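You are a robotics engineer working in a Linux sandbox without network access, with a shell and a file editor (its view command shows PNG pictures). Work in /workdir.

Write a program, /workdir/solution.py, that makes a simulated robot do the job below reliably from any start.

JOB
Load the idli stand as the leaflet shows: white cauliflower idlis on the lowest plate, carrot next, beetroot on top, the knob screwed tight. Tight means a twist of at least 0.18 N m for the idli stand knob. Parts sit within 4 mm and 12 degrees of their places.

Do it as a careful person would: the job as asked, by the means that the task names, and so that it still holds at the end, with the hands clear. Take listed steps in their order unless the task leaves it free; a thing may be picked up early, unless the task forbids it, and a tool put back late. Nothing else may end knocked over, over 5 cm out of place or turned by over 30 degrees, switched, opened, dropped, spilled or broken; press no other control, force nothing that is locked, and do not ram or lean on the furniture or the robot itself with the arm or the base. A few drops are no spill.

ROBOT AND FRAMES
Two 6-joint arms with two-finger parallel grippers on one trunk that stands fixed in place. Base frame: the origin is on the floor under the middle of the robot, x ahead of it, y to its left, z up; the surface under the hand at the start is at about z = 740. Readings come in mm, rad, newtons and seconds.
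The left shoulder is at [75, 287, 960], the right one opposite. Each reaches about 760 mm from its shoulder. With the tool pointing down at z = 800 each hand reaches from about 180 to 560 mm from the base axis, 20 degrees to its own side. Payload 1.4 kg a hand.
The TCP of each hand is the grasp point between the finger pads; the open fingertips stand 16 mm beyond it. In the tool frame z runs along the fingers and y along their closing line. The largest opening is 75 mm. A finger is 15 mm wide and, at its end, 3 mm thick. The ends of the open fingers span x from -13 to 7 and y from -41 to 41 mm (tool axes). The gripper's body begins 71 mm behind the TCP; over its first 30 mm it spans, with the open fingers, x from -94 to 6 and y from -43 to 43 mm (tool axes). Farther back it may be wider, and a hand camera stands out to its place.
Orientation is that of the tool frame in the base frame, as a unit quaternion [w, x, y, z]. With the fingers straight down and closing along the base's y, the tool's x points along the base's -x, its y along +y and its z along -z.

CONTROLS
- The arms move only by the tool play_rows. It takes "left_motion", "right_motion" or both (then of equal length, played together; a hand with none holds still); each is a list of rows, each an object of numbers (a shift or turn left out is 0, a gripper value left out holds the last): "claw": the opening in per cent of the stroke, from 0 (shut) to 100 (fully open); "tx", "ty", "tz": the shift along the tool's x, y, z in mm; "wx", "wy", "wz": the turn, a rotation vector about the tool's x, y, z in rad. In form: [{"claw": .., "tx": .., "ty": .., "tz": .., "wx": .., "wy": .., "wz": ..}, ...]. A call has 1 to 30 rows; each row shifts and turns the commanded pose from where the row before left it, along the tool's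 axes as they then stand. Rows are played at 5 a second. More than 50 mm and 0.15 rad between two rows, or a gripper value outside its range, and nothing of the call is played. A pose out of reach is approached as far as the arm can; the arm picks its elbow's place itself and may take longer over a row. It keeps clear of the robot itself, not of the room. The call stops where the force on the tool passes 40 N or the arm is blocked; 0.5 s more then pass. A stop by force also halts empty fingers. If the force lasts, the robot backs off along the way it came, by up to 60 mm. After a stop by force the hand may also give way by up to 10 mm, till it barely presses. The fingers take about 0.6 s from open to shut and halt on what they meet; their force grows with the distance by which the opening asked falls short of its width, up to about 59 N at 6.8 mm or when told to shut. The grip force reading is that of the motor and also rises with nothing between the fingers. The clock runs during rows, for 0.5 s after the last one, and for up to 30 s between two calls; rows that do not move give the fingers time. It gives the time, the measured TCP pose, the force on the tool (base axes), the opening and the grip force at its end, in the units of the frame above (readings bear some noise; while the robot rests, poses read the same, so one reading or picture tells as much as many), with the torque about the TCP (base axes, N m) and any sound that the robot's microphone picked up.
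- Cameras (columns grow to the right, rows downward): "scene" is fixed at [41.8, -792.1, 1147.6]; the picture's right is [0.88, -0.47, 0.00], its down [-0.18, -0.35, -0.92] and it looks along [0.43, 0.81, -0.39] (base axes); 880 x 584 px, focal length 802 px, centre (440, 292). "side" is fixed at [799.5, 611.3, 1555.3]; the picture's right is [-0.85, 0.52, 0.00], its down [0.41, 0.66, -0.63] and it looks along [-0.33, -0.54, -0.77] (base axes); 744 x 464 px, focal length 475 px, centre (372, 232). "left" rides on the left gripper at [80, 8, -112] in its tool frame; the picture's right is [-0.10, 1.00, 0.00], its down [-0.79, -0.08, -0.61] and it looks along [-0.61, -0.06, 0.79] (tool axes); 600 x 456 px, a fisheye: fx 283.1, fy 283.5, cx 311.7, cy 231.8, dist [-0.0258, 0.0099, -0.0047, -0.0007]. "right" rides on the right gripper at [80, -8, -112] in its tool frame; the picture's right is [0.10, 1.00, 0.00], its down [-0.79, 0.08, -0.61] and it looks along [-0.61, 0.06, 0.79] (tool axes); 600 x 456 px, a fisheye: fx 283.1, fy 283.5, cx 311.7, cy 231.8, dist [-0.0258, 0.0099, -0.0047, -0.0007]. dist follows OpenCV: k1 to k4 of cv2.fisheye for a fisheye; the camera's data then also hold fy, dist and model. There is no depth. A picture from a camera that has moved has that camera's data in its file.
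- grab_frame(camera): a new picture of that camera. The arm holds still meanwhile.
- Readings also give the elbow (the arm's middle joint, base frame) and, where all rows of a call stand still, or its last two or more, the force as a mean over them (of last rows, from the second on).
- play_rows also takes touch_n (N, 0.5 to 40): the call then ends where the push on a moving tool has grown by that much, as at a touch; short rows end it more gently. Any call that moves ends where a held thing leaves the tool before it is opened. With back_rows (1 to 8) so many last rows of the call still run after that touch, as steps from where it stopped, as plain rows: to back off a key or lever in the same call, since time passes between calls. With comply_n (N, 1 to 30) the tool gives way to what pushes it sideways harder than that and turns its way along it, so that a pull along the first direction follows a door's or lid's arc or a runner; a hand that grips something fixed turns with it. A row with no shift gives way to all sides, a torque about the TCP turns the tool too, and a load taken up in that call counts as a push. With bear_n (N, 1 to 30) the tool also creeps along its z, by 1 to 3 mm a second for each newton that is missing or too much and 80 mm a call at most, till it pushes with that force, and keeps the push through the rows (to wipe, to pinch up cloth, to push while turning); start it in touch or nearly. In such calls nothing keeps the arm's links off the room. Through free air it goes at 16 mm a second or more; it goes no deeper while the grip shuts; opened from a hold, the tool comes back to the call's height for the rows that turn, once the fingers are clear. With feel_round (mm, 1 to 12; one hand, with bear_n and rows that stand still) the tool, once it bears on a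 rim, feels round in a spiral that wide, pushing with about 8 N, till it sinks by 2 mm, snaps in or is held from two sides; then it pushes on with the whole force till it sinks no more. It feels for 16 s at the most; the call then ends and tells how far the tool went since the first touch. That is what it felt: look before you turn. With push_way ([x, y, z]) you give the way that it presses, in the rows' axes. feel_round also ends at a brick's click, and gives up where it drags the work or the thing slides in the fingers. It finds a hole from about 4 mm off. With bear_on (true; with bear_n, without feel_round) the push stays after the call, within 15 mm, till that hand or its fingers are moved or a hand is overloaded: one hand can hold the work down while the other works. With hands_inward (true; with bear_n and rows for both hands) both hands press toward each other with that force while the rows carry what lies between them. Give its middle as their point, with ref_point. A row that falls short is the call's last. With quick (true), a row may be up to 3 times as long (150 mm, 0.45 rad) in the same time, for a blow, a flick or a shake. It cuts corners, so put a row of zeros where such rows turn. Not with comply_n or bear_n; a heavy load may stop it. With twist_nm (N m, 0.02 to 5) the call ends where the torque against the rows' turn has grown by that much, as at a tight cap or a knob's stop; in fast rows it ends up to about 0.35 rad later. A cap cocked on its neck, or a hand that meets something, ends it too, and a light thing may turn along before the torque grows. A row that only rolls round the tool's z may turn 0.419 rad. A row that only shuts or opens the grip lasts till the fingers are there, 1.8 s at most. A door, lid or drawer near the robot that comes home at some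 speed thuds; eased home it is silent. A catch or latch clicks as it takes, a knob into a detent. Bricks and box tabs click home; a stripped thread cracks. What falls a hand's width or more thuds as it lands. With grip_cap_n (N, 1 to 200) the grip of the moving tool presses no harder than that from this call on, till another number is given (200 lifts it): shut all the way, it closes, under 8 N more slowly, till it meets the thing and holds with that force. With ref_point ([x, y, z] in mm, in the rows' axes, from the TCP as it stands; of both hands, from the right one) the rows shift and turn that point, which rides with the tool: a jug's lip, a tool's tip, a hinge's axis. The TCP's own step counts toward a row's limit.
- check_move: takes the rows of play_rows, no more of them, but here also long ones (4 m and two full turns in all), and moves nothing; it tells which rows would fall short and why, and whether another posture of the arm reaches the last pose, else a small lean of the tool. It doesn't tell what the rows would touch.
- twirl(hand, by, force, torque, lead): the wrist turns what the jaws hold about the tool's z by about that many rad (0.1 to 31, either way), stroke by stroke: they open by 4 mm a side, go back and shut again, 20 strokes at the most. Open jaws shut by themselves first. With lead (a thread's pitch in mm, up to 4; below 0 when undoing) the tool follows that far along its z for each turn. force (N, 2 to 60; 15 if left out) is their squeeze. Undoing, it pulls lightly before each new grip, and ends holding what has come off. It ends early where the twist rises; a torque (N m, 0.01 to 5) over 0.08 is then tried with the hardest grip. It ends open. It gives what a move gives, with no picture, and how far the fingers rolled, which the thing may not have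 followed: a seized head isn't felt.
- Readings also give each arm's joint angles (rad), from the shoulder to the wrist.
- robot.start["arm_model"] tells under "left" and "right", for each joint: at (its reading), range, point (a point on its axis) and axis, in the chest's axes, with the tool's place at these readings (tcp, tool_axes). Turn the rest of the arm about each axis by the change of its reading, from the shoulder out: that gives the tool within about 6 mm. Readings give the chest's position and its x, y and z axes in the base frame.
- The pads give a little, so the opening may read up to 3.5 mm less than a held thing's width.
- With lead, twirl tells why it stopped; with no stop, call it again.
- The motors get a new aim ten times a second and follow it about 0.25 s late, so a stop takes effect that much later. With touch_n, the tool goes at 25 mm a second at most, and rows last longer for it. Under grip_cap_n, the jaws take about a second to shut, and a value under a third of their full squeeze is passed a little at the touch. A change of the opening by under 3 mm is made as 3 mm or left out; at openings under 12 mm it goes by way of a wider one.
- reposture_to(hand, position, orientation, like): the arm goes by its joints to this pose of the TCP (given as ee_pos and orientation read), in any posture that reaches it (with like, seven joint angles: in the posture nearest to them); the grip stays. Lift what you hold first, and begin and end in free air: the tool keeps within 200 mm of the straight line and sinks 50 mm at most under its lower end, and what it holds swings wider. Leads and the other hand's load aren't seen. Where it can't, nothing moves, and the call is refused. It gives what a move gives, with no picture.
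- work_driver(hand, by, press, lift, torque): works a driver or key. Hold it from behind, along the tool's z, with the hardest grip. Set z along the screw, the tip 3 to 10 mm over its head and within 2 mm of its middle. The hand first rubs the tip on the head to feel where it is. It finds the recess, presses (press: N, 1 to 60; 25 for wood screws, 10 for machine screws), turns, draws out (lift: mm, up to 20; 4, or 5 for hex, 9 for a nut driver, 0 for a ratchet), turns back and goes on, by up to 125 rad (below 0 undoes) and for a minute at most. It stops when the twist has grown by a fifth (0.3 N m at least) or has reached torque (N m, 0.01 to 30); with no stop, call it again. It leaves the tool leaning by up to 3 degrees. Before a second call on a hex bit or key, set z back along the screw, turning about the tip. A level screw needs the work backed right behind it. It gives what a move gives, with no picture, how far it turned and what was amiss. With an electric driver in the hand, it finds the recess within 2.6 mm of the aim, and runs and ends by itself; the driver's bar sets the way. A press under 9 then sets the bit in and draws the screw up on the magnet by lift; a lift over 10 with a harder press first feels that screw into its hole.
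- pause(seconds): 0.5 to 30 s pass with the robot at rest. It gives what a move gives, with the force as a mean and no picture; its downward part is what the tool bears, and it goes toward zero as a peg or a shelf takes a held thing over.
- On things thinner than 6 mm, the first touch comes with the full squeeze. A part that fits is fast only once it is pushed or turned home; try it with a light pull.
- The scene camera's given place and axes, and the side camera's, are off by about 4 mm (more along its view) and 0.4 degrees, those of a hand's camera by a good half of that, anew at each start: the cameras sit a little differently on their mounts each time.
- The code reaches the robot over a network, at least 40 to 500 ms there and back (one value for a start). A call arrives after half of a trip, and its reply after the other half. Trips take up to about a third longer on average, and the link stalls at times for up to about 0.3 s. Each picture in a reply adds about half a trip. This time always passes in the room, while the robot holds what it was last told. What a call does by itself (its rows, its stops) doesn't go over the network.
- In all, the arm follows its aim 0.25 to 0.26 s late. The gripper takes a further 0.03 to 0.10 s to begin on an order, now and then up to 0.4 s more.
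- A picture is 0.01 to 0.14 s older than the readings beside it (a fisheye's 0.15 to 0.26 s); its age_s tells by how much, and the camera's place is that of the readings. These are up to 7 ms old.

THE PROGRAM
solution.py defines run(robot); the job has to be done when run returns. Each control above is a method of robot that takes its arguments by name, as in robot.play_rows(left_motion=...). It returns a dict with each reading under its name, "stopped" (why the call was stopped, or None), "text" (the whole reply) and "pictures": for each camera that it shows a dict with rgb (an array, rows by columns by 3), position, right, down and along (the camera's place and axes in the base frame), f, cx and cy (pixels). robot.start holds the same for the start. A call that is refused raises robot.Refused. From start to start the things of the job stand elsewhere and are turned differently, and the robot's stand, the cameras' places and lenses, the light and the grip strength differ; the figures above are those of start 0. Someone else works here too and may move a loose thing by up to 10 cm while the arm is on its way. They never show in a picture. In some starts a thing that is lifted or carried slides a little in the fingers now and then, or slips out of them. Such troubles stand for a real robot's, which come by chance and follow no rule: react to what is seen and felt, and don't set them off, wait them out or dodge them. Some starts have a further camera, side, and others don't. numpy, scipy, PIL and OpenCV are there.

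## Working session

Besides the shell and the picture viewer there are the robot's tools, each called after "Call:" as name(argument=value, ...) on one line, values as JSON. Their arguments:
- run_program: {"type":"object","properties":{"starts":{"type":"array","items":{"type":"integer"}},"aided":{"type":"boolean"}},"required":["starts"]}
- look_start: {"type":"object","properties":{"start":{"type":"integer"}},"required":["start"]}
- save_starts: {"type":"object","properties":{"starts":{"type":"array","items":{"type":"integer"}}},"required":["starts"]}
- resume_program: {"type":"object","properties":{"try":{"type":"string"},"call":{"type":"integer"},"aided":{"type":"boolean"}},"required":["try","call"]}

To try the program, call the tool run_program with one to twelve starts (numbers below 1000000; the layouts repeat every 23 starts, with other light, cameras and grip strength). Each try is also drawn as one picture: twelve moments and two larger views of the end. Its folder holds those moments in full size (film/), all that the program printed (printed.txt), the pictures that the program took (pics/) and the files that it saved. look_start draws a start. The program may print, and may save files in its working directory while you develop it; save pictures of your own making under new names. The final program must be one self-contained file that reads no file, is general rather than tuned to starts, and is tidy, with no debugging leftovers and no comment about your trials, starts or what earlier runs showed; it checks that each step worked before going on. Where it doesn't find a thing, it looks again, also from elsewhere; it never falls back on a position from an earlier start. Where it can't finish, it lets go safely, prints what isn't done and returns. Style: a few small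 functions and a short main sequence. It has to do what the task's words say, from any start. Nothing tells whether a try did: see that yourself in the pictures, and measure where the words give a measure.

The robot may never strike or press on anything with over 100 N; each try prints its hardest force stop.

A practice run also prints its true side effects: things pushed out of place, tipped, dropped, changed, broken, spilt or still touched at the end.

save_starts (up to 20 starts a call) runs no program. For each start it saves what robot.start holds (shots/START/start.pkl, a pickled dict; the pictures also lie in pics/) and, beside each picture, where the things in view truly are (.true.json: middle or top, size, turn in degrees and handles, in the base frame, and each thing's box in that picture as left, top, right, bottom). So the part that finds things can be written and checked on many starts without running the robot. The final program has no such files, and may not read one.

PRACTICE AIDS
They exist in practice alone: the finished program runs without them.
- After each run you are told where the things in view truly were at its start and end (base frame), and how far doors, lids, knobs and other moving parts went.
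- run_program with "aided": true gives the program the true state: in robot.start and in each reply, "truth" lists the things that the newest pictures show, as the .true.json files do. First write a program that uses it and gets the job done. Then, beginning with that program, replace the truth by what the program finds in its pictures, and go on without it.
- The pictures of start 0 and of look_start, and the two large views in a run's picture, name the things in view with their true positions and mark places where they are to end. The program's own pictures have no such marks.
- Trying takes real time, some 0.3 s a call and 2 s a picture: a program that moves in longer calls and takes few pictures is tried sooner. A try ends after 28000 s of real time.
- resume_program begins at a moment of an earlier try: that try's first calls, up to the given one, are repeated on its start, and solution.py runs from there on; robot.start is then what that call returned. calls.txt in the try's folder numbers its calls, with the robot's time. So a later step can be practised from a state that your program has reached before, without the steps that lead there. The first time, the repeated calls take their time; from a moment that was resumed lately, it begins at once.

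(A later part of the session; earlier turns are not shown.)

```bash
cd /workdir && cat src/f_plan.py src/f_seek.py src/g_hold.py
```

```text
# ---------------------------------------------------------------- keeping clear

PARKED = np.array([280, 420, 980.0])  # the left hand's place of rest
SHELF = 165.0, 900.0  # front and top of what the arms stand on


def hand_balls(gap):
    """Balls (x, y, z, radius) that cover the hand, in the tool's axes from the pads."""
    def row(a, b, n):
        return np.linspace(a, b, n)
    finger = np.concatenate([row([7, 0, 16, 0], [7, 0, -58, 0], 12), row([7, 3, 16, 0], [7, 7, -5, 0], 3),
                             row([7, 7, -5, 0], [7, 29, -50, 0], 5), row([-5, 0, 16, 0], [-45, 0, -35, 0], 8),
                             row([-5, 3, 16, 0], [-45, 20, -35, 0], 6), row([-55, 10, -50, 9], [-85, 12, -58, 9], 4)])
    finger[:, 1] += gap / 2
    rails = [[x, y, -68, 10] for x in np.linspace(-84, -3, 8) for y in np.linspace(-33, 33, 7)]
    motor = [*row([-44, 0, -100, 31], [-44, 0, -190, 33], 6), [-82, 0, -95, 16]]
    camera = [*row([-10, 0, -122, 7], [70, 0, -122, 9], 10), [86, 0, -121, 21]]
    return np.concatenate([finger, finger * [1, -1, 1, 1], rails, motor, camera]) - [*PAD, 0]


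def obstacles(arm, but=None):
    """Upright cylinders (x, y, radius, top, bottom) around the other arm and the things in the map."""
    world, other, found = arm.world, -arm.side, []
    for t in {*world.things, world.stand} - {but, None}:
        if t.kind == 'plate':
            found += [[*t.c[:2], 81, t.c[2] - 7], [*t.c[:2], 12, t.c[2] + 14]]
        else:
            found.append([*t.c[:2], SHAPES[t.kind][0], t.c[2] + TOPS[t.kind] - SHAPES[t.kind][1]])
        if t.kind == 'foot' or t is world.stand:
            found += [[*t.c[:2], 6.5, ROD_TOP], [*t.c[:2], 17 if world.seat > ROD_TOP else 12, world.seat]]
    found += [[*world.cup(i)[:2], 27, world.cup(i)[2] + 11] for i in world.filled]
    return np.array([[*shoulder(other)[:2], 80, 1300, 0], [PARKED[0], PARKED[1] * other, 110, 1300, PARKED[2] - 40],
                     *([*cylinder, 0] for cylinder in found)])


def clearance(arm, q, balls, cylinders):
    """How near the hand, its load and the forearm come to the table, the things and what lies beyond them."""
    p, R = arm.pose(q)
    read, _, joints = forward(arm.side, q)
    outward = rot(2, -arm.side * q[0]) @ rot(1, q[1:4].sum()) @ [-1, 0, 0]  # where the wrist's motor stands out
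    links = np.r_[joints[3] + np.outer([0, 40, 72], outward), np.linspace(joints[2], joints[1], 5)] + p - R @ PAD - read
    c, radius = np.r_[p + balls[:, :3] @ R.T, links], np.r_[balls[:, 3], np.full(len(links), 44)]
    beside = np.hypot(c[:, :1] - cylinders[:, 0], c[:, 1:2] - cylinders[:, 1]) - cylinders[:, 2]
    above = np.maximum(c[:, 2:] - cylinders[:, 3], cylinders[:, 4] - c[:, 2:])
    things = np.where((beside > 0) & (above > 0), np.hypot(beside, above), np.maximum(beside, above)).min(1)
    shelf = np.maximum(c[:, 0] - SHELF[0], c[:, 2] - SHELF[1])
    beyond = (arm.world.extent - c @ OUTWARD.T).min(1) + 0.4 * (c[:, 2] - TABLE)
    table = c[:, 2] - TABLE + 12 * (radius == 0)  # the fingers and the load may come right down to it
    return (np.min([things, shelf, beyond, table], 0) - radius).min()


def awkwardness(arm, points, R, balls, cylinders):
    """A cost of having the pads at these points: infinite where the arm cannot or would touch something."""
    qs = [arm.solve(point, R) for point in points]
    slack = min(map(leeway, qs))
    if slack < 0.06:
        return np.inf
    clear = min(clearance(arm, q, balls, cylinders) for q in qs)
    return np.inf if clear < 2 else 0.3 / min(slack, 0.4) + 20 / min(clear, 25)


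def within_reach(arm, p, R):
    """Readings for the pose, or for the nearest one toward the arm's comfortable range."""
    outward = (p - shoulder(arm.side)) * [1, 1, 0]
    outward *= 1 - 330 / np.linalg.norm(outward)
    qs = [arm.solve(p - share * outward, R) for share in np.linspace(0, 1, 11)]
    return limited(next((q for q in qs if leeway(q) > -0.15 and q[2] > LOW[2]), qs[-1]))


def climb(arm, p, R, height, step=45.0):
    """Readings from p straight up to the height, as well as the arm can."""
    heights = np.linspace(p[2], height, int((height - p[2]) / step) + 2)[1:] if height > p[2] + 8 else []
    return [within_reach(arm, np.r_[p[:2], z], R) for z in heights]


def travel(arm, p, R):
    """Go to a pose by the lowest way that keeps clear of everything."""
    goal, cylinders, balls = arm.solve(p, R), obstacles(arm), hand_balls(arm.gap)
    if leeway(goal) < 0:
        raise Trouble('a place is out of reach')
    if arm.held:
        balls = np.r_[balls, np.pad(arm.held.hull(), ((0, 0), (0, 1)))]
    ends = [(arm.pose(q)[0], clearance(arm, q, balls, cylinders) - 3) for q in (arm.q, goal)]

    def is_clear(q, margin):
        needed = min(clear + 0.1 * np.linalg.norm(arm.pose(q)[0] - end) for end, clear in ends)
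        return clearance(arm, q, balls, cylinders) > min(needed, margin)
    for margin, height in product((25, 8, 3), (0, 850, 900, 965, 1000, 1050)):
        way = [arm.q, *climb(arm, *arm.pose(), height), *climb(arm, p, R, height)[::-1], goal]
        steps = np.concatenate([np.linspace(a, b, int(abs(b - a).max() / 0.04) + 2)[1:] for a, b in zip(way, way[1:])])
        if all(is_clear(q, margin) for q in steps):
            dev.log('  travel', arm.name, p, 'margin', margin, 'height', height, 'ends', [e[1] for e in ends])  #dev
            return arm.follow(way[1:], 35 if arm.held else 45)
    raise Trouble('there is no clear way for the hand')


def park(arms, but=None):
    """Take the arms out of the way."""
    for arm in arms:
        place = PARKED * [1, arm.side, 1]
        if arm is not but and np.linalg.norm(arm.pose()[0] - place) > 30:
            travel(arm, place, tool(np.pi, -0.15))
            arm.jump(arm.q)


# ---------------------------------------------------------------- finding the parts

# Places of the left hand from which the table is looked over: x, y, z, heading and lean in degrees.
OUTLOOKS = [(350, 40, 970, 170, -12), (350, 120, 965, -115, 12), (400, 250, 950, -100, 20), (380, 300, 970, 180, -10),
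            (470, 110, 965, 165, -25), (490, 330, 930, 180, -20), (330, 340, 890, 100, 20), (300, 380, 890, -100, 20)]
FAR_OUTLOOKS = [(530, 400, 900, 180, -25), (480, 450, 900, 120, 0), (550, 250, 940, 180, -30), (520, 300, 900, -120, 0),
                (540, 100, 960, 130, -20), (400, 480, 900, 180, 0), (260, 160, 960, 100, 0)]


def look_from(arm, outlook):
    """Take a picture from one of the outlooks, mirrored for the right hand, if the hand gets there."""
    x, y, z, heading, lean = outlook
    q = within_reach(arm, np.array([x, y * arm.side, z], float), tool(heading * arm.side * DEG, lean * DEG))
    if clearance(arm, q, hand_balls(arm.gap), obstacles(arm)) > 15:
        with suppress(Trouble):
            travel(arm, *arm.pose(q))
        arm.look()


def nearest_outlooks(arm):
    return sorted(OUTLOOKS + FAR_OUTLOOKS, key=partial(apart, arm.pose()[0] * [1, arm.side, 1]))


def shows(arm, thing):
    """Whether a thing shows where the map has it, from here or from elsewhere."""
    arm.look()
    for outlook in nearest_outlooks(arm)[:3]:
        if not thing.in_view and thing in arm.world.things:
            look_from(arm, outlook)
    return thing.in_view


def survey(arms):
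    """Look the table over with both hands, which also shows the errors of their readings."""
    for arm in arms:
        arm.jump(arm.solve(PARKED * [1, arm.side, 1], tool(np.pi, -0.15)))
    for arm in arms:
        park(arms, arm)
        for outlook in OUTLOOKS:
            look_from(arm, outlook)


def search(arms):
    """Look from place after place, beginning where a hand is, until no part is missing."""
    world = arms[0].world
    for arm in sorted(arms, key=lambda a: -apart(a.pose()[0], PARKED * [1, a.side, 1])):
        for outlook in nearest_outlooks(arm):
            if not world.missing():
                return
            dev.log(' missing', dict(world.missing()))  #dev
            park(arms, arm)
            look_from(arm, outlook)
            if any(t.sightings == 1 and t.in_view and t.name in world.missing() for t in world.things):
                look_from(arm, np.add(outlook, (-15, 15, 10, 0, 0)))


# ---------------------------------------------------------------- taking and setting down

# How each kind is handled: height of the pads, height of the approach above that, opening to come with,
# least and greatest width when held, squeeze (N), weight (N).
Handling = namedtuple('Handling', 'height hover opening least most squeeze weight')
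HANDLING = {'spacer': Handling(751.5, 55, 40, 19, 23.5, 200, 0.3), 'plate': Handling(764.5, 55, 42, 19, 23.5, 200, 1.5),
            'idli': Handling(759.5, 55, 64, 45, 55, 4, 0.3), 'knob': Handling(764, 55, 50, 29, 36, 200, 0.3),
            'foot': Handling(865, 70, 40, 6, 8.6, 200, 4.4)}
HANDLING.update({'fallen spacer': HANDLING['spacer'], 'fallen knob': HANDLING['knob']._replace(height=757.5)})
HEADINGS = np.arange(36) * 10 * DEG
RIGHTING = 69 * DEG  # the swing of the hand that stands a fallen part up
# end: the heading at the goal; swing: how the lean changes on the way there; way: which goal
Grip = namedtuple('Grip', 'arm heading lean end swing way cost')


class Load:
    """What a hand holds: its middle c, from the pads, and its axes, both in the tool's axes."""

    def __init__(self, grip, thing):
        p, R = grip.arm.pose()
        R, yaw = R @ rot(1, grip.swing), thing.yaw_after(grip.heading, grip.heading)
        self.name, self.kind = (FALLEN[thing.kind],) * 2 if grip.swing else (thing.name, thing.kind)
        self.width, self.origin = grip.arm.gap, thing.c
        self.c, self.axes = (thing.c - p) @ R * [1, 0, 1], R.T @ rot(2, yaw)

    def hull(self):
        """Points around the load."""
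        radius, height, _ = SHAPES[self.kind]
        rims = [(radius + 3) * ring(16) + UP * (z - height) for z in (TABLE, min(TOPS[self.kind], height + 14))]
        return self.c + np.concatenate(rims) @ self.axes.T

    def pose_for(self, c, yaw):
        """The hand's pose that has the load level at c."""
        R = rot(2, yaw) @ self.axes.T
        return c - R @ self.c, R

    def measure(self, view, p, R):
        """See how a spacer or a plate now sits in the fingers of a hand at this pose."""
        c, axes = p + R @ self.c, R @ self.axes
        if self.kind == 'spacer':
            shift, score = view.locate([c + radius * ring(40) @ axes.T for radius in (11.1, 6.9)], 6)
            dev.log('   held', shift @ R, score)  #dev
            self.c = self.c + (score > 0.55) * shift @ R * [1, 0, 1]
        elif self.kind == 'plate':
            ahead, across = np.cross(R[:, 1], UP), R[:, 1]
            guesses = grid([8, 10, 0.3, 0.3], (9, 7, 13, 15)) @ block_diag([ahead, UP], [across, UP])
            if plate := view.plate(c, axes, guesses, np.array([3, 3, 3, 0.05, 0.05, 0.05])):
                dev.log('   held', (plate.c - c) @ R, turn_of(plate.axes @ axes.T) @ R / DEG)  #dev
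                self.c, self.axes = (plate.c - p) @ R, R.T @ plate.axes


def grip_points(thing, c):
    """Where the pads hold the thing when its middle is at c, and where they hover above that."""
    how = HANDLING[thing.kind]
    p = c + UP * (how.height - SHAPES[thing.kind][1])
    return p, p + how.hover * UP


def costs(arm, thing, points, lean):
    """The awkwardness of having the pads at these points with the thing, for each heading."""
    balls, cylinders = hand_balls(HANDLING[thing.kind].opening), obstacles(arm, thing)
    return np.array([awkwardness(arm, points, tool(heading, lean), balls, cylinders) for heading in HEADINGS])


def choose_grip(arms, thing, ways, leans, yaw=None, swing=0):
    """The easiest grip to bring a thing's middle through the points of one of the ways, or None.

    There the thing is to have the yaw, if one is given, but for turns that make no difference."""
    start, end = np.meshgrid(HEADINGS, HEADINGS, indexing='ij')
    penalty = 0.1 * abs(wrap(start - end)) + sum(10 * (QUARTER / 2 - abs(wrap(start - h, QUARTER))) for h in thing.failed_headings)
    if yaw is not None:
        penalty[abs(wrap(thing.yaw_after(start, end) - yaw, np.pi if thing.kind in FALLEN else QUARTER)) > 5.01 * DEG] = np.inf
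    if thing.kind in FALLEN:  # take it across its axis; a knob has to swing head up
        period = 2 * np.pi if swing and thing.kind == 'fallen knob' else np.pi
        penalty[abs(wrap(start - thing.yaw - np.pi * (swing < 0), period)) > 5.01 * DEG] = np.inf
    best, least = None, np.inf
    for (rank, lean), arm in product(enumerate(np.array(leans) * DEG), arms):
        taking = penalty + 0.3 * rank + costs(arm, thing, grip_points(thing, thing.c), lean)[:, None]
        for way, goals in enumerate(ways):
            if taking.min() + 1.5 < least:
                total = taking + costs(arm, thing, [grip_points(thing, c)[0] for c in goals], lean + swing)
                if total.min() < least:
                    least = total.min()
                    best = Grip(arm, start.flat[total.argmin()], lean, end.flat[total.argmin()], swing, way, least)
    dev.log(' grip', thing.name, thing.c, best and (best.arm.name, np.array(best[1:5]) / DEG, best.way), least)  #dev
    return best


def hover(arms, thing, grip):
    """Look at a thing from just above where it is to be taken."""
    arm, was = grip.arm, thing.c
    park(arms, arm)
    arm.grip(HANDLING[thing.kind].opening)
    travel(arm, grip_points(thing, thing.c)[1], tool(grip.heading, grip.lean))
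    arm.look()
    there = thing in arm.world.things if thing.kind in FALLEN else thing.in_view  # fallen ones show only from above
    if not there or (thing.kind == 'plate' and thing.yaw is None):
        thing.doubt(grip.heading)
        raise Trouble(f'the {thing.kind} does not show where it was')
    if apart(thing.c, was) > 8:
        raise Trouble(f'the {thing.kind} is not where it was')


def take(thing, grip):
    """Go down on a thing, grip it and lift it."""
    arm, how, R = grip.arm, HANDLING[thing.kind], tool(grip.heading, grip.lean)
    p, above = grip_points(thing, thing.c)
    arm.line(p, R)
    if arm.pose()[0][2] > p[2] + 9:
        thing.doubt(grip.heading)
        raise Trouble(f'something keeps the hand from the {thing.kind}')
    arm.settle(p, R, 1.5)
    arm.grip(0, grip_cap_n=how.squeeze)
    dev.log(' gripped', thing.name, arm.gap, arm.pose()[0] - p)  #dev
    if not how.least <= arm.gap <= how.most:
        thing.doubt(grip.heading)
        arm.world.loosen(thing, 3)
        raise Trouble(f'the fingers did not close squarely on the {thing.kind}')
    arm.held, arm.weight = Load(grip, thing), how.weight
    arm.world.forget(thing)
    arm.line(above, R)
    arm.look()


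def let_go(arm):
    """Take the strain off the arm, open the fingers and draw back."""
    arm.held, arm.weight = None, 0.0
    arm.follow([arm.q])
    arm.grip(max(arm.gap + 11, 40))
    with suppress(Trouble):
        rise(arm)


def rise(arm):
    """Go straight up from the table or the stand, and off the rod if the hand is at it."""
    world, (p, R) = arm.world, arm.pose()
    top = min(p[2] + 50, ROD_TOP + 25)
    if any(apart(t.c, p) < 25 for t in [world.stand, *world.loose('foot')] if t):
        top = max(ROD_TOP, world.seat) + (45 if arm.held else 25)
    arm.follow([arm.q, *climb(arm, p, R, top, 25)], 38)


def set_down(arm, place, yaw):
    """Put the load on the table; returns it as a thing in the map."""
    load, world = arm.held, arm.world
    c = np.r_[place[:2], SHAPES[load.kind][1]]
    travel(arm, *load.pose_for(c + 55 * UP, yaw))
    arm.look()
    if any(apart(t.c, c) < SHAPES[t.kind][0] + SHAPES[load.kind][0] for t in world.loose(*PARTS, *FALLEN)):
        raise Trouble(f'something lies where the {load.kind} was to go')
    p, R = load.pose_for(c, yaw)
    arm.line(p + 12 * UP, R)
    arm.line(p + UP, R)
    dev.log(' set down', load.name, arm.pose()[0] - p, turn_of(arm.pose()[1] @ R.T) / DEG)  #dev
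    p, R = arm.pose()
    thing = world.add(load.name, np.r_[(p + R @ load.c)[:2], c[2]], (4, 4, 0.5))
    thing.sightings = 1
    let_go(arm)
    if not shows(arm, thing):
        raise Trouble(f'the {load.kind} is not where it was put')
    return thing


# ---------------------------------------------------------------- room on the table

def short(value, least):
    return np.maximum(least - value, 0)


def cheapest(cost):
    return CELLS[np.unravel_index(cost.argmin(), cost.shape)]


def upright_reach(arm):
    """How far from its shoulder the arm can turn the upright hand over the rod."""
    def slack(r):
        return leeway(arm.solve(shoulder(arm.side) * [1, 1, 0] + [0.7 * r, -0.7 * r * arm.side, ROD_TOP + 25], tool(np.pi - arm.side * np.pi / 4)))
    return next((r for r in range(420, 300, -5) if slack(r) > 0.1), 300)


def knob_reach(arm):
    return sum(arm.reach(t.c) for t in arm.world.loose('knob', 'fallen knob'))


def knob_arm(arms):
    """The arm that can turn the knob on the stand; where both can, the one nearer to the knob."""
    return min(arms, key=lambda arm: (short(upright_reach(arm) + 5, arm.reach(arm.world.site)), knob_reach(arm)))


def choose_site(arms):
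    """A place for the stand that both hands reach well, and the one that is to turn the knob upright."""
    world, reach = arms[0].world, [distances(shoulder(arm.side)) for arm in arms]
    cost = np.min([3 * short(upright_reach(arm), r) + 0.3 * knob_reach(arm) for arm, r in zip(arms, reach)], 0)
    cost += short(460, np.max(reach, 0)) + short(CELLS[..., 0], 310)
    cost += np.where(world.room() < 66, np.inf, short(world.room(), 76))
    for t in world.loose('plate', *COLOURS):
        cost += 0.3 * short(distances(t.c), 185) + np.where(distances(t.c) < 71 + SHAPES[t.kind][0], np.inf, 0)
    for t in world.loose('spacer', 'knob'):
        cost += 8 * (distances(t.c) < 140)
    if not np.isfinite(cost.min()):
        raise Trouble('there is no room for the stand')
    return cheapest(cost)


def free_places(world, kind, near, users):
    """Places for a part, the best first: with room around, off the stand's site and well within a user's reach."""
    radius, height, _ = SHAPES[kind]
    reach = np.min([distances(shoulder(arm.side)) for arm in users], 0)
    others = [distances(t.c) - SHAPES[t.kind][0] for t in world.things if apart(t.c, near) > 5]
    room, away = np.min([world.room(), *others], 0) - radius, distances(world.site) - radius
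    inside = (world.extent - CELLS @ OUTWARD.T).min(-1) - radius
    cost = 4 * short(room, 34) + 3 * short(away, 155) + 2 * short(440, reach) + short(reach, 250)
    cost += short(CELLS[..., 0], 280) + 3 * short(inside, 90) + 0.05 * distances(near)
    cost[(room < 12) | (away < 90) | (inside < 25)] = np.inf
    places = []
    while len(places) < 8 and np.isfinite(cost.min()):
        places.append(np.r_[cheapest(cost)[:2], height])
        cost[distances(places[-1]) < 70] = np.inf
    return places


def takers(arms, name):
    """The arms that can bring such a part to the stand."""
    return [knob_arm(arms)] if FALLEN.get(name, name) == 'knob' else arms


def shift(arms, thing):
    """Move a part to a free place within good reach of the hand that needs it; a far one first comes nearer.

    A plate is turned on the way. A fallen part is stood up, or else laid crosswise, from where that can be done."""
    nearest, leans = min(arms, key=lambda arm: arm.reach(thing.c)), (0, -15, -30, -40, -48, -55)
    users = [nearest] if nearest.reach(thing.c) > 560 else takers(arms, thing.name)
    plans = [(leans, None if thing.yaw is None else thing.yaw + QUARTER / 2), (leans,)]
    if thing.kind in FALLEN:
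        plans = [((25, 18, 33), None, -RIGHTING), ((-37, -45, -30), None, RIGHTING), (leans, QUARTER)]
    for limit, plan, c in product((11, np.inf), plans, free_places(thing.world, thing.kind, thing.c, users)):
        grip = choose_grip(arms, thing, [[c, c + 55 * UP]], *plan)
        if grip and grip.cost < limit:
            hover(arms, thing, grip)
            take(thing, grip)
            return set_down(grip.arm, c, thing.yaw_after(grip.heading, grip.end))
    raise Trouble(f'the {thing.kind} cannot be moved')


def put_away(arm):
    """Put the load back where it came from, or else on a free place."""
    world, load = arm.world, arm.held
    balls, cylinders = np.r_[hand_balls(arm.gap), np.pad(load.hull(), ((0, 0), (0, 1)))], obstacles(arm)
    rise(arm)
    for c in [load.origin, *free_places(world, load.kind, load.origin, [arm])]:
        poses = [load.pose_for(np.r_[c[:2], SHAPES[load.kind][1]], yaw) for yaw in HEADINGS]
        cost = [awkwardness(arm, [p, p + 55 * UP], R, balls, cylinders) for p, R in poses]
        if np.isfinite(min(cost)):
            return set_down(arm, c, HEADINGS[np.argmin(cost)])
    raise Trouble(f'there is no place to put the {load.kind}')


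def clear_site(arms):
    """Move the small parts off the stand's site."""
    world = arms[0].world
    for thing in world.loose('spacer', 'knob', *FALLEN):
        if thing in world.things and apart(thing.c, world.site) < 135:
            shift(arms, thing)


def fetch(arms, name, ways, leans, yaw=None):
    """Take a part so that it can go one of the ways; returns the grip and the part's yaw there.

    Of the idlis the farthest goes first, while most cups are free. A part that lies awkwardly is moved."""
    world = arms[0].world
    for _ in range(6):
        things = world.loose(name)
        if name in COLOURS:
            things.sort(key=lambda t: -min(arm.reach(t.c) for arm in arms))
        for thing in things:
            if grip := choose_grip(takers(arms, name), thing, ways, leans, None if thing.yaw is None else yaw):
                hover(arms, thing, grip)
                end = thing.yaw_after(grip.heading, grip.end)
                askew = 0 if yaw is None else wrap(yaw - end, QUARTER)
                if abs(askew) > 8 * DEG:
                    break
                take(thing, grip)
                return grip, end + askew
        else:
            things += world.loose('fallen ' + name)
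            if not things:
                raise Trouble(f'there is no {name} to be seen')
            shift(arms, things[0])
    raise Trouble(f'no {name} can be brought to the stand')
```

```bash
cd /workdir && cat src/h_job.py; cat dev/lg.sh; cat dev/dev.py
```

```text
# ---------------------------------------------------------------- the steps

def place_stand(arms, name):
    """Carry the stand to where both hands reach it. Gripping its square rod tells how that is turned."""
    world = arms[0].world
    if world.site is None:
        world.site = choose_site(arms)
    dev.log('site', world.site, [(apart(world.site, shoulder(a.side)), upright_reach(a)) for a in arms])  #dev
    clear_site(arms)
    if not world.loose(name):
        raise Trouble('the stand is not to be seen')
    stand = world.loose(name)[0]
    c = np.r_[world.site[:2], stand.c[2]]
    grip = choose_grip(arms, stand, [[c, c + 70 * UP]], (-35, -45, -55, -25), bearing(c, shoulder(-1)))
    if not grip:
        raise Trouble('the stand is out of reach')
    hover(arms, stand, grip)
    take(stand, grip)
    world.stand = set_down(grip.arm, c, grip.end)
    world.stand.yaw = grip.end


def on_rod(world, kind, z):
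    """The middle of a part on the rod's line whose underside is at z."""
    return np.r_[world.stand.c[:2], z + SHAPES[kind][1] - TABLE]


def lower(arm, z, yaw, aside=0):
    """Move the load along the rod until its underside is at z; tells how far above that it stays."""
    p, R = arm.held.pose_for(on_rod(arm.world, arm.held.kind, z) + aside, yaw)
    arm.line(p, R)
    dev.log(' lower', z, arm.pose()[0] - p, arm.gap)  #dev
    return arm.pose()[0][2] - p[2]


def approach(arm, c, yaw):
    """Carry the load to c over the stand, and see that the stand is still there."""
    stand, was, pose = arm.world.stand, arm.world.stand.c, arm.held.pose_for(c, yaw)
    travel(arm, *pose)
    arm.look()
    if not stand.in_view and arm.held.kind != 'plate':  # a plate in the hand always hides it
        if not shows(arm, stand):
            raise Trouble('the stand does not show where it was')
        travel(arm, *pose)
        arm.look()
    if apart(stand.c, was) > 20:
        raise Trouble('the stand is not where it was')


def find_stud(arm, yaw, depth):
    """Set the load's hole on the stud, trying around if need be, until it goes down by depth."""
    world, load = arm.world, arm.held
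    approach(arm, on_rod(world, load.kind, ROD_TOP + 22), yaw)
    for aside in np.r_[np.zeros((2, 3)), 2.5 * ring(6), 5 * ring(8)]:
        lower(arm, ROD_TOP + 7, yaw, aside)
        arm.look()
        arm.settle(*load.pose_for(on_rod(world, load.kind, ROD_TOP + 7) + aside, yaw), 0.7, 2.5)
        if lower(arm, ROD_TOP - 13, yaw, aside) < 13 - depth:
            return
        world.loosen(world.stand, 0.5)
    raise Trouble(f'the {load.kind} does not go onto the rod')


def slide_down(arm, z, yaw):
    """Turn the load until it passes from the stud onto the square of the rod, and lower it to z."""
    for wiggle in np.array([0, 8, -8, 20, -20, 35, -35]) * DEG:
        if lower(arm, max(ROD_TOP - 32, z), yaw + wiggle) < 6:
            return lower(arm, z, yaw + wiggle)
        lower(arm, ROD_TOP - 10, yaw + wiggle)
    raise Trouble(f'the {arm.held.kind} does not pass onto the square of the rod')


def thread_on(arms, name, yaw=None):
    """Put a spacer or a plate over the rod and lower it onto the stack; returns the arm and where it let go."""
    world = arms[0].world
    lowest = max(world.seat, 790 - (HANDLING[name].height - TABLE))  # any lower, the rod meets the hand's camera
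    way = [on_rod(world, name, z) for z in (ROD_TOP + 22, lowest)]
    grip, yaw = fetch(arms, name, [way], (20, 25, 15, 5, -10, -25), yaw)
    find_stud(grip.arm, yaw, 7)
    try:
        slide_down(grip.arm, lowest, yaw)
    except Trouble:
        if grip.arm.held:  # what slips here runs down the rod by itself
            raise
    place = grip.arm.pose()[0]
    let_go(grip.arm)
    world.loosen(world.stand, 1.5)
    return grip.arm, place


def add_spacer(arms, name):
    """Thread a spacer on, and see that the rod stands where it was let go."""
    world, (arm, place) = arms[0].world, thread_on(arms, name)
    if not shows(arm, world.stand) or apart(world.stand.c, place) > 10:
        raise Trouble('the spacer is not on the rod')
    dev.log(' spacer off', world.stand.c - place)  #dev
    world.seat += STACKED[name]


def add_plate(arms, name):
    """Thread a plate on and see that it lies on the stack; from then on it stands for the stand."""
    world = arms[0].world
    clear_site(arms)
    arm, _ = thread_on(arms, name, world.stand.yaw)
    c = on_rod(world, name, world.seat)
    plate = world.add(name, c, (2, 2, 3))
    plate.yaw = world.stand.yaw
    if not shows(arm, plate):
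        world.forget(plate)
        raise Trouble('the plate does not show on the stack')
    world.forget(world.stand)
    world.stand, world.filled, world.seat = plate, [], world.seat + STACKED[name]
    dev.log(' plate at', plate.c, plate.yaw / DEG % 90)  #dev
    if abs(plate.c[2] - c[2]) > 6:
        raise Stuck('a plate does not lie at its height')


def off_cup(arm, name, cup):
    """How far an idli lies from the middle of its cup, judged by the plate's holes in the same picture."""
    world, view = arm.world, arm.look()
    c, plate = world.cup(cup), view.level_plate(world.stand.c, 3)
    if plate:
        c = min(plate.c + CUPS @ plate.axes.T, key=partial(apart, c))
    shift, score = view.locate([view.outline('idli', c)], 12)
    dev.log(' in cup', shift, score, bool(plate), view.colour(c + shift + 8 * UP))  #dev
    if view.colour(c + shift + 8 * UP) not in (name, None) and score < 0.5:
        raise Trouble('the idli did not stay in its cup')
    return shift * (score > 0.5)


def serve(arms, name):
    """Put an idli into an empty cup of the top plate, and set it right if it does not sit in the middle."""
    world = arms[0].world
    empty = [cup for cup in range(4) if cup not in world.filled]
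    ways = [[c + 3 * UP, c + 35 * UP, np.r_[c[:2], ROD_TOP + 20]] for c in map(world.cup, empty)]
    grip, yaw = fetch(arms, name, ways, (0, -10, 10, -20, -30, -40))
    arm, cup, origin = grip.arm, empty[grip.way], grip.arm.held.origin
    for limit in (3, 3, 3.5, 4, np.inf):
        approach(arm, world.cup(cup) + 35 * UP, yaw)
        p, R = arm.held.pose_for(world.cup(cup), yaw)
        arm.line(p + 5 * UP, R)
        arm.settle(p + 3 * UP, R)
        let_go(arm)
        shift = off_cup(arm, name, cup)
        if np.linalg.norm(shift) < limit:
            return world.filled.append(cup)
        arm.grip(HANDLING['idli'].opening)
        take(world.add(name, world.cup(cup) + shift + UP), grip._replace(heading=grip.end))
        arm.held.origin = origin


def over_knob(arm):
    """Where the pads hold the knob on the stud, and the heading from which they can give it half a turn."""
    c = arm.world.stand.c
    return np.r_[c[:2], KNOB_HEIGHT], bearing(c, shoulder(arm.side)) + QUARTER


def wind(arm, start, end, press):
    """Turn the upright hand about the rod from one heading to another while it presses down (N)."""
    arm.weight, p = -press, over_knob(arm)[0]
    headings = np.linspace(start, end, int(abs(end - start) / 0.125) + 2)[1:]
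    arm.follow([arm.solve(p, tool(heading)) for heading in headings], 15 if press > 5 else 40)


def grip_knob(arm, heading):
    """Open the fingers, turn the hand back from the heading and grip the knob anew."""
    how, (p, first) = HANDLING['knob'], over_knob(arm)
    wind(arm, heading, heading, 0)
    arm.grip(how.opening)
    wind(arm, heading, first, 0)
    arm.settle(p, tool(first))
    arm.grip(0, grip_cap_n=how.squeeze)
    if not how.least <= arm.gap <= how.most:
        raise Trouble('the fingers did not close on the knob')


def start_knob(arms, name):
    """Set the knob on the stud and turn it until a light pull no longer lifts it."""
    world = arms[0].world
    arm = fetch(arms, name, [[on_rod(world, name, z) for z in (ROD_TOP + 22, world.seat)]], (0,))[0].arm
    first = over_knob(arm)[1]
    find_stud(arm, first, 4)
    for _ in range(4):
        wind(arm, first, first - np.pi, 3)
        arm.weight = 0.0
        if lower(arm, ROD_TOP + 6, first - np.pi) < -7:
            world.seat += STACKED[name]
            return let_go(arm)
        grip_knob(arm, first - np.pi)
    raise Trouble('the knob does not take on its thread')


def tighten(arms, _):
    """Screw the knob down, half a turn to each grip. Once the stand turns along, press down to hold it."""
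    world, arm = arms[0].world, knob_arm(arms)
    p, first = over_knob(arm)
    park(arms, arm)
    arm.grip(HANDLING['knob'].opening)
    travel(arm, p + 35 * UP, tool(first))
    arm.look()
    if not world.stand.in_view:
        raise Trouble('the stand does not show where it was')
    heading, press, idle = first, 2, [0.06]
    for _ in range(24):
        grip_knob(arm, heading)
        heading = first
        wind(arm, heading, heading, press)
        while heading > first - np.pi + 0.01:
            step, yaw = min((45 if press < 5 else 10) * DEG, heading - first + np.pi), world.stand.yaw
            wind(arm, heading, heading - step, press)
            world.loosen(world.stand, 0.5)
            arm.look()
            heading, twist, spun = heading - step, arm.twist - np.median(idle), yaw - world.stand.yaw
            dev.log(' wind', (heading - first) / DEG, 'press', press, 'twist', arm.twist, twist, 'spun', spun / DEG, arm.gap, arm.pose()[0] - over_knob(arm)[0])  #dev
            if press > 5 and twist > (0.25 if press > 25 else 0.33):
                return let_go(arm)
            if abs(spun) > 4 * DEG or (press < 5 and twist > 0.2):
                press = 20 if press < 5 else 28
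                wind(arm, heading, heading, press)
            elif press < 5:
                idle.append(arm.twist)
    raise Trouble('the knob does not come tight')


STEPS = {'foot': place_stand, 'spacer': add_spacer, 'plate': add_plate, **dict.fromkeys(COLOURS, serve),
         'knob': start_knob, 'tightening': tighten}


def free_hands(arms):
    """Put back what a hand still holds, and draw an empty hand back from its work."""
    for arm in arms:
        if arm.held:
            put_away(arm)
        elif arm.pose()[0][2] < ROD_TOP + 20:
            let_go(arm)
            arm.look()


def mind_stand(world):
    """A bare stand that has left its site has to go back there; a loaded one is used where it is."""
    if world.stand_lost:
        raise Trouble('the stand is not to be seen')
    if world.stand and world.stand.kind == 'plate':
        world.site = world.stand.c
    elif world.stand and apart(world.stand.c, world.site) > 20:
        world.stand, world.todo = None, ['foot', *world.todo]
        raise Trouble('the stand has been moved')


def work(arms):
    """Do the leaflet's steps. After trouble, put things in order, look again and begin the step anew."""
    world, troubles, in_order = arms[0].world, Counter(), True
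    while world.todo:
        step = world.todo[0]
        try:
            if not in_order:
                free_hands(arms)
                search(arms)
            mind_stand(world)
            STEPS[step](arms, step)
            world.todo, in_order = world.todo[1:], True
            dev.done(world)  #dev
        except Trouble as trouble:
            print(f'{step}: {trouble}')
            dev.log('TROUBLE', step, trouble); dev.truth()  #dev
            troubles[len(world.todo)] += 1
            if troubles[len(world.todo)] == 10:
                raise Stuck(f'the step "{step}" did not work') from trouble
            in_order = False
            if world.stand:
                world.stand.sightings = 0


def run(robot):
    robot = dev.Tape(robot)  #dev
    world = World()
    arms = [Arm(robot, name, world) for name in ('left', 'right')]
    try:
        survey(arms)
        dev.keep(arms); __import__('lay').lay(arms, globals())  #dev
        search(arms)
        work(arms)
    except (Stuck, Trouble, robot.Refused) as trouble:
        print(f'Stopped: {trouble}. Not done: {", ".join(world.todo)}')
        dev.log('GIVEN UP', trouble)  #dev
    for tidy in (free_hands, park):
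        with suppress(Trouble, robot.Refused):
            tidy(arms)
#!/bin/bash
# lg.sh RUN a b [pattern to drop]
awk -v a=$2 -v b=$3 '$1>=a && $1<=b' /workdir/runs/$1/log.txt | grep -vE "${4:-settle|TRUE}" | sed 's/ local .*//' | cut -c1-${W:-190}
import pickle,os,time,json,traceback,numpy as np,cv2
np.set_printoptions(precision=1,suppress=True,linewidth=220)
F=None; G=None; RB=None; SHOW=None
def fmt(a):
    if isinstance(a,(float,np.floating)): return '%.2f'%a
    if isinstance(a,(list,tuple)): return '['+' '.join(map(fmt,a))+']'
    return str(a)
def log(*a):
    s=f'{RB.n if RB else 0:4d} '+' '.join(map(fmt,a))
    if F: F.write(s+'\n'); F.flush()
    else: print(s)
def looked(arm,v):
    W=arm.world
    log('  look',W.looks,arm.name,arm.pose()[0],''.join(t.kind[0] if t.sightings>1 else t.kind[0].upper() for t,s in v.pairs),len(W.things),'local',W.x[arm.slot[6:12]]*1e3)
    if SHOW: SHOW(arm,v)
    if G:
        pickle.dump(dict(n=RB.n-1,arm=arm.name,t=v.t,R=v.R,gap=arm.gap,mount=arm.camera_on_hand(W.x[arm.slot]),hull=arm.held.hull() if arm.held else None,pose=arm.pose(),q=arm.q,e=W.x[:54],play=arm.play,weight=arm.weight,hand=arm.mount,raw=[(s.name,s.kind,(s.c-s.t)@s.R,s.R.T@s.cov@s.R,s.quality,s.seen) for s in getattr(v,'raw',[])],
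            things=[(t.name,t.kind,t.c,t.last_seen==W.looks,t.sightings) for t in W.things],stand=W.stand and W.stand.c,yaw=W.stand and W.stand.yaw,site=W.site,extent=W.extent),G); G.flush()
def draw(v,W):
    m=v.lens['rgb'].copy()
    for t in W.things:
        if np.hypot(*(t.c-v.t)[:2])>3*(v.t[2]-740): continue
        cv2.polylines(m,[np.int32(v.project(v.outline(t.kind,t.c))*16)],True,(255,0,0) if t.last_seen==W.looks else (0,0,255),1,cv2.LINE_AA,4)
    return m
def light(r):
    r=dict(r)
    if 'pictures' in r: r['pictures']={c:dict(p,rgb=cv2.imencode('.png',p['rgb'])[1]) for c,p in r['pictures'].items()}
    return r
def load(run,name='calls'):
    out=[]
    with open(run+'/'+name+'.pkl','rb') as f:
        while True:
            try: out.append(pickle.load(f))
            except EOFError: return out
class End(BaseException): pass
class Tape:
    """Logs the robot's calls; can first replay the calls of an earlier run."""
    def __init__(s,robot,replay=None,upto=10**9,write=True):
        global F,G,RB; RB=s
        s.robot,s.n,s.old,s.upto,s.f=robot,0,load(replay) if replay else [],upto,None
        s.Refused=robot.Refused if robot else type('Refused',(Exception,),{})
        if write: F=open('log.txt','w'); s.f=open('calls.pkl','wb'); G=open('looks.pkl','wb')
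        s.start=s.next('start',{})
    def next(s,name,kw):
        if s.n<len(s.old) and s.n<=s.upto:
            e=s.old[s.n]
            if e['name']!=name: raise End(f'replay diverged at {s.n}: {name} for {e["name"]}')
            r=dict(e['r'])
            if 'pictures' in r: r['pictures']={c:dict(p,rgb=cv2.imdecode(p['rgb'],1)) for c,p in r['pictures'].items()}
        elif s.robot is None: raise End('end of tape')
        else:
            r=s.robot.start if name=='start' else getattr(s.robot,name)(**kw)
            e=dict(name=name,kw=kw,r=light(r),dir=os.getcwd(),k=s.n)
        if s.f: pickle.dump(e,s.f); s.f.flush()
        if r.get('stopped'): log('STOPPED',r['stopped'])
        ex=[l for l in r.get('text','').split('\n') if l and not l.startswith(('left_','right_','chest','t:')) and 'joints allow' not in l]
        if ex and name not in('start','grab_frame'): log('TEXT',name,ex)
        if r.get('truth'): s.truth=r['truth']['things'] if isinstance(r['truth'],dict) else r['truth']
        s.t=r.get('t',s.__dict__.get('t',0)); s.n+=1; return r
    def __getattr__(s,name):
        if name.startswith('_') or name=='truth': raise AttributeError(name)
        return lambda **kw:s.next(name,kw)
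def things(): return getattr(RB,'__dict__',{}).get('truth') or []
def truth():
    if things(): log('TRUE',[(t['name'].replace('small ','').replace('idli','').strip()[:5],np.array(t['centre']),int(t['yaw']),int(t['tilt'])) for t in things()])
def done(W):
    log('DONE',len(W.todo),'left; t',RB.t)
def keep(arms):
    W=arms[0].world
    log('MAP',[(t.name,t.c[:2],t.sightings) for t in W.things],'missing',dict(W.missing()))
    if F: pickle.dump(dict(x=W.x,P=W.P,bare=W.bare,extent=W.extent,things=[(t.name,t.c,t.sightings) for t in W.things]),open('map.pkl','wb'))
```

```bash
cd /workdir && ls runs | grep 017; cat runs/017_start47/printed.txt | head -30; grep -nE "TROUBLE|DONE| grip |nudged|pruned|doubt" runs/017_start47/log.txt | cut -c1-200 | tail -70
```

```text
017_start16
017_start18
017_start46
017_start47
017_start48
017_start49
017_start52
017_start54
017_start55
017_start56
017_start58
017_start59
foot: the fingers did not close squarely on the foot
plate: the plate is not where it was
plate: the plate is not where it was
spacer: the spacer is not where it was
spacer: the spacer is not where it was
spacer: the spacer is not where it was
spacer: the spacer is not where it was
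spacer: the spacer is not where it was
spacer: the spacer is not where it was
spacer: the spacer is not where it was
spacer: the spacer is not where it was
spacer: the spacer is not where it was
spacer: the spacer is not where it was
Stopped: the step "spacer" did not work. Not done: spacer, knob, tightening
331: 323 DONE 11 left; t 580.80
332: 323  grip carrot [ 430.7 -221.4  757.6] [right [240. -10. 240.   0.] 0] 5.46
344: 338 DONE 10 left; t 608.80
345: 338  grip carrot [ 431.9 -371.1  757.1] [right [250. -10. 190.   0.] 0] 5.71
361: 358 DONE 9 left; t 641.50
362: 358  grip spacer [533.3 -48.9 754.8] [left [260.  25. 230.   0.] 0] 7.16
365: 363    nudged knob [14.8  9.  -1.5]
387: 382 DONE 8 left; t 681.60
388: 382  grip plate [469.4 430.2 754. ] [left [270.  20. 240.   0.] 0] 3.88
407: 402    pruned plate [322.8 -26.  823.7] 12 True
410: 402 DONE 7 left; t 716.40
411: 402  grip beetroot [ 579.  -220.4  757.6] [right [190. -20. 190.   0.] 3] 6.23
425: 420 DONE 6 left; t 746.30
426: 420  grip beetroot [ 579.7 -370.6  758. ] [right [170. -20. 170.   0.] 1] 6.18
459: 460 DONE 5 left; t 808.00
460: 460  grip beetroot [ 504.8 -146.   757.6] [right [260. -10. 270.   0.] 1] 5.23
480: 483 DONE 4 left; t 850.10
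481: 483  grip beetroot [ 431.6 -296.3  757.3] [right [260. -10. 260.   0.] 0] 5.58
496: 501 DONE 3 left; t 879.90
497: 501  grip spacer [626.   64.5 754.9] None inf
498: 501  grip spacer [626.   64.5 754.9] [left [120. -40. 120.   0.] 0] 5.36
501: 506    nudged spacer [ 9.7 11.8 -2. ]
503: 506 TROUBLE spacer the spacer is not where it was
511: 514    nudged spacer [-18.4  -9.1   1.1]
521: 520    nudged knob [-9.7 -0.  -1.3]
523: 520  grip spacer [625.4  68.2 754.8] None inf
524: 520  grip spacer [625.4  68.2 754.8] [left [160. -30. 160.   0.] 0] 5.31
526: 523    nudged spacer [16.4  9.  -2.6]
528: 523 TROUBLE spacer the spacer is not where it was
533: 529    nudged spacer [-7.5 -6.8 -0.3]
537: 531    doubt arm [[-11.2  -6.7   0.5]]
548: 537  grip spacer [625.9  68.4 754.8] None inf
549: 537  grip spacer [625.9  68.4 754.8] [left [160. -30. 160.   0.] 0] 5.27
551: 540    nudged spacer [17.5  8.4 -0.7]
553: 540 TROUBLE spacer the spacer is not where it was
561: 548    nudged spacer [-24.3 -14.5   2.5]
572: 554  grip spacer [626.   65.2 754.8] None inf
573: 554  grip spacer [626.   65.2 754.8] [left [160. -30. 160.   0.] 0] 5.25
575: 557    nudged spacer [18.9  9.6 -1. ]
577: 557 TROUBLE spacer the spacer is not where it was
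585: 565    nudged spacer [-24.5 -13.7   2.4]
596: 571  grip spacer [626.1  62.7 754.8] None inf
597: 571  grip spacer [626.1  62.7 754.8] [left [160. -30. 160.   0.] 0] 5.23
599: 574    nudged spacer [19.4 10.1 -0.9]
601: 574 TROUBLE spacer the spacer is not where it was
609: 582    nudged spacer [-21.3 -12.1   1.5]
620: 588  grip spacer [626.5  62.6 754.8] None inf
621: 588  grip spacer [626.5  62.6 754.8] [left [160. -30. 160.   0.] 0] 5.23
623: 591    nudged spacer [20.3 10.8 -0.2]
625: 591 TROUBLE spacer the spacer is not where it was
633: 599    nudged spacer [-22.6 -12.8   1.8]
644: 605  grip spacer [626.6  62.2 754.8] None inf
645: 605  grip spacer [626.6  62.2 754.8] [left [160. -30. 160.   0.] 0] 5.22
647: 608    nudged spacer [19.  11.3  0.2]
649: 608 TROUBLE spacer the spacer is not where it was
657: 616    nudged spacer [-24.8 -12.6   1.5]
668: 622  grip spacer [623.5  60.5 754.8] None inf
669: 622  grip spacer [623.5  60.5 754.8] [left [160. -30. 160.   0.] 0] 5.14
671: 625    nudged spacer [21.6 11.9 -0.6]
673: 625 TROUBLE spacer the spacer is not where it was
681: 633    nudged spacer [-23.2 -11.8   2.4]
692: 639  grip spacer [627.   61.8 754.8] None inf
693: 639  grip spacer [627.   61.8 754.8] [left [160. -30. 160.   0.] 0] 5.22
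695: 642    nudged spacer [19.9 10.6  0.2]
697: 642 TROUBLE spacer the spacer is not where it was
705: 650    nudged spacer [-22.6 -11.6   2.4]
716: 656  grip spacer [627.2  61.7 754.8] None inf
717: 656  grip spacer [627.2  61.7 754.8] [left [160. -30. 160.   0.] 0] 5.22
719: 659    nudged spacer [17.4 10.8  0.3]
721: 659 TROUBLE spacer the spacer is not where it was
```

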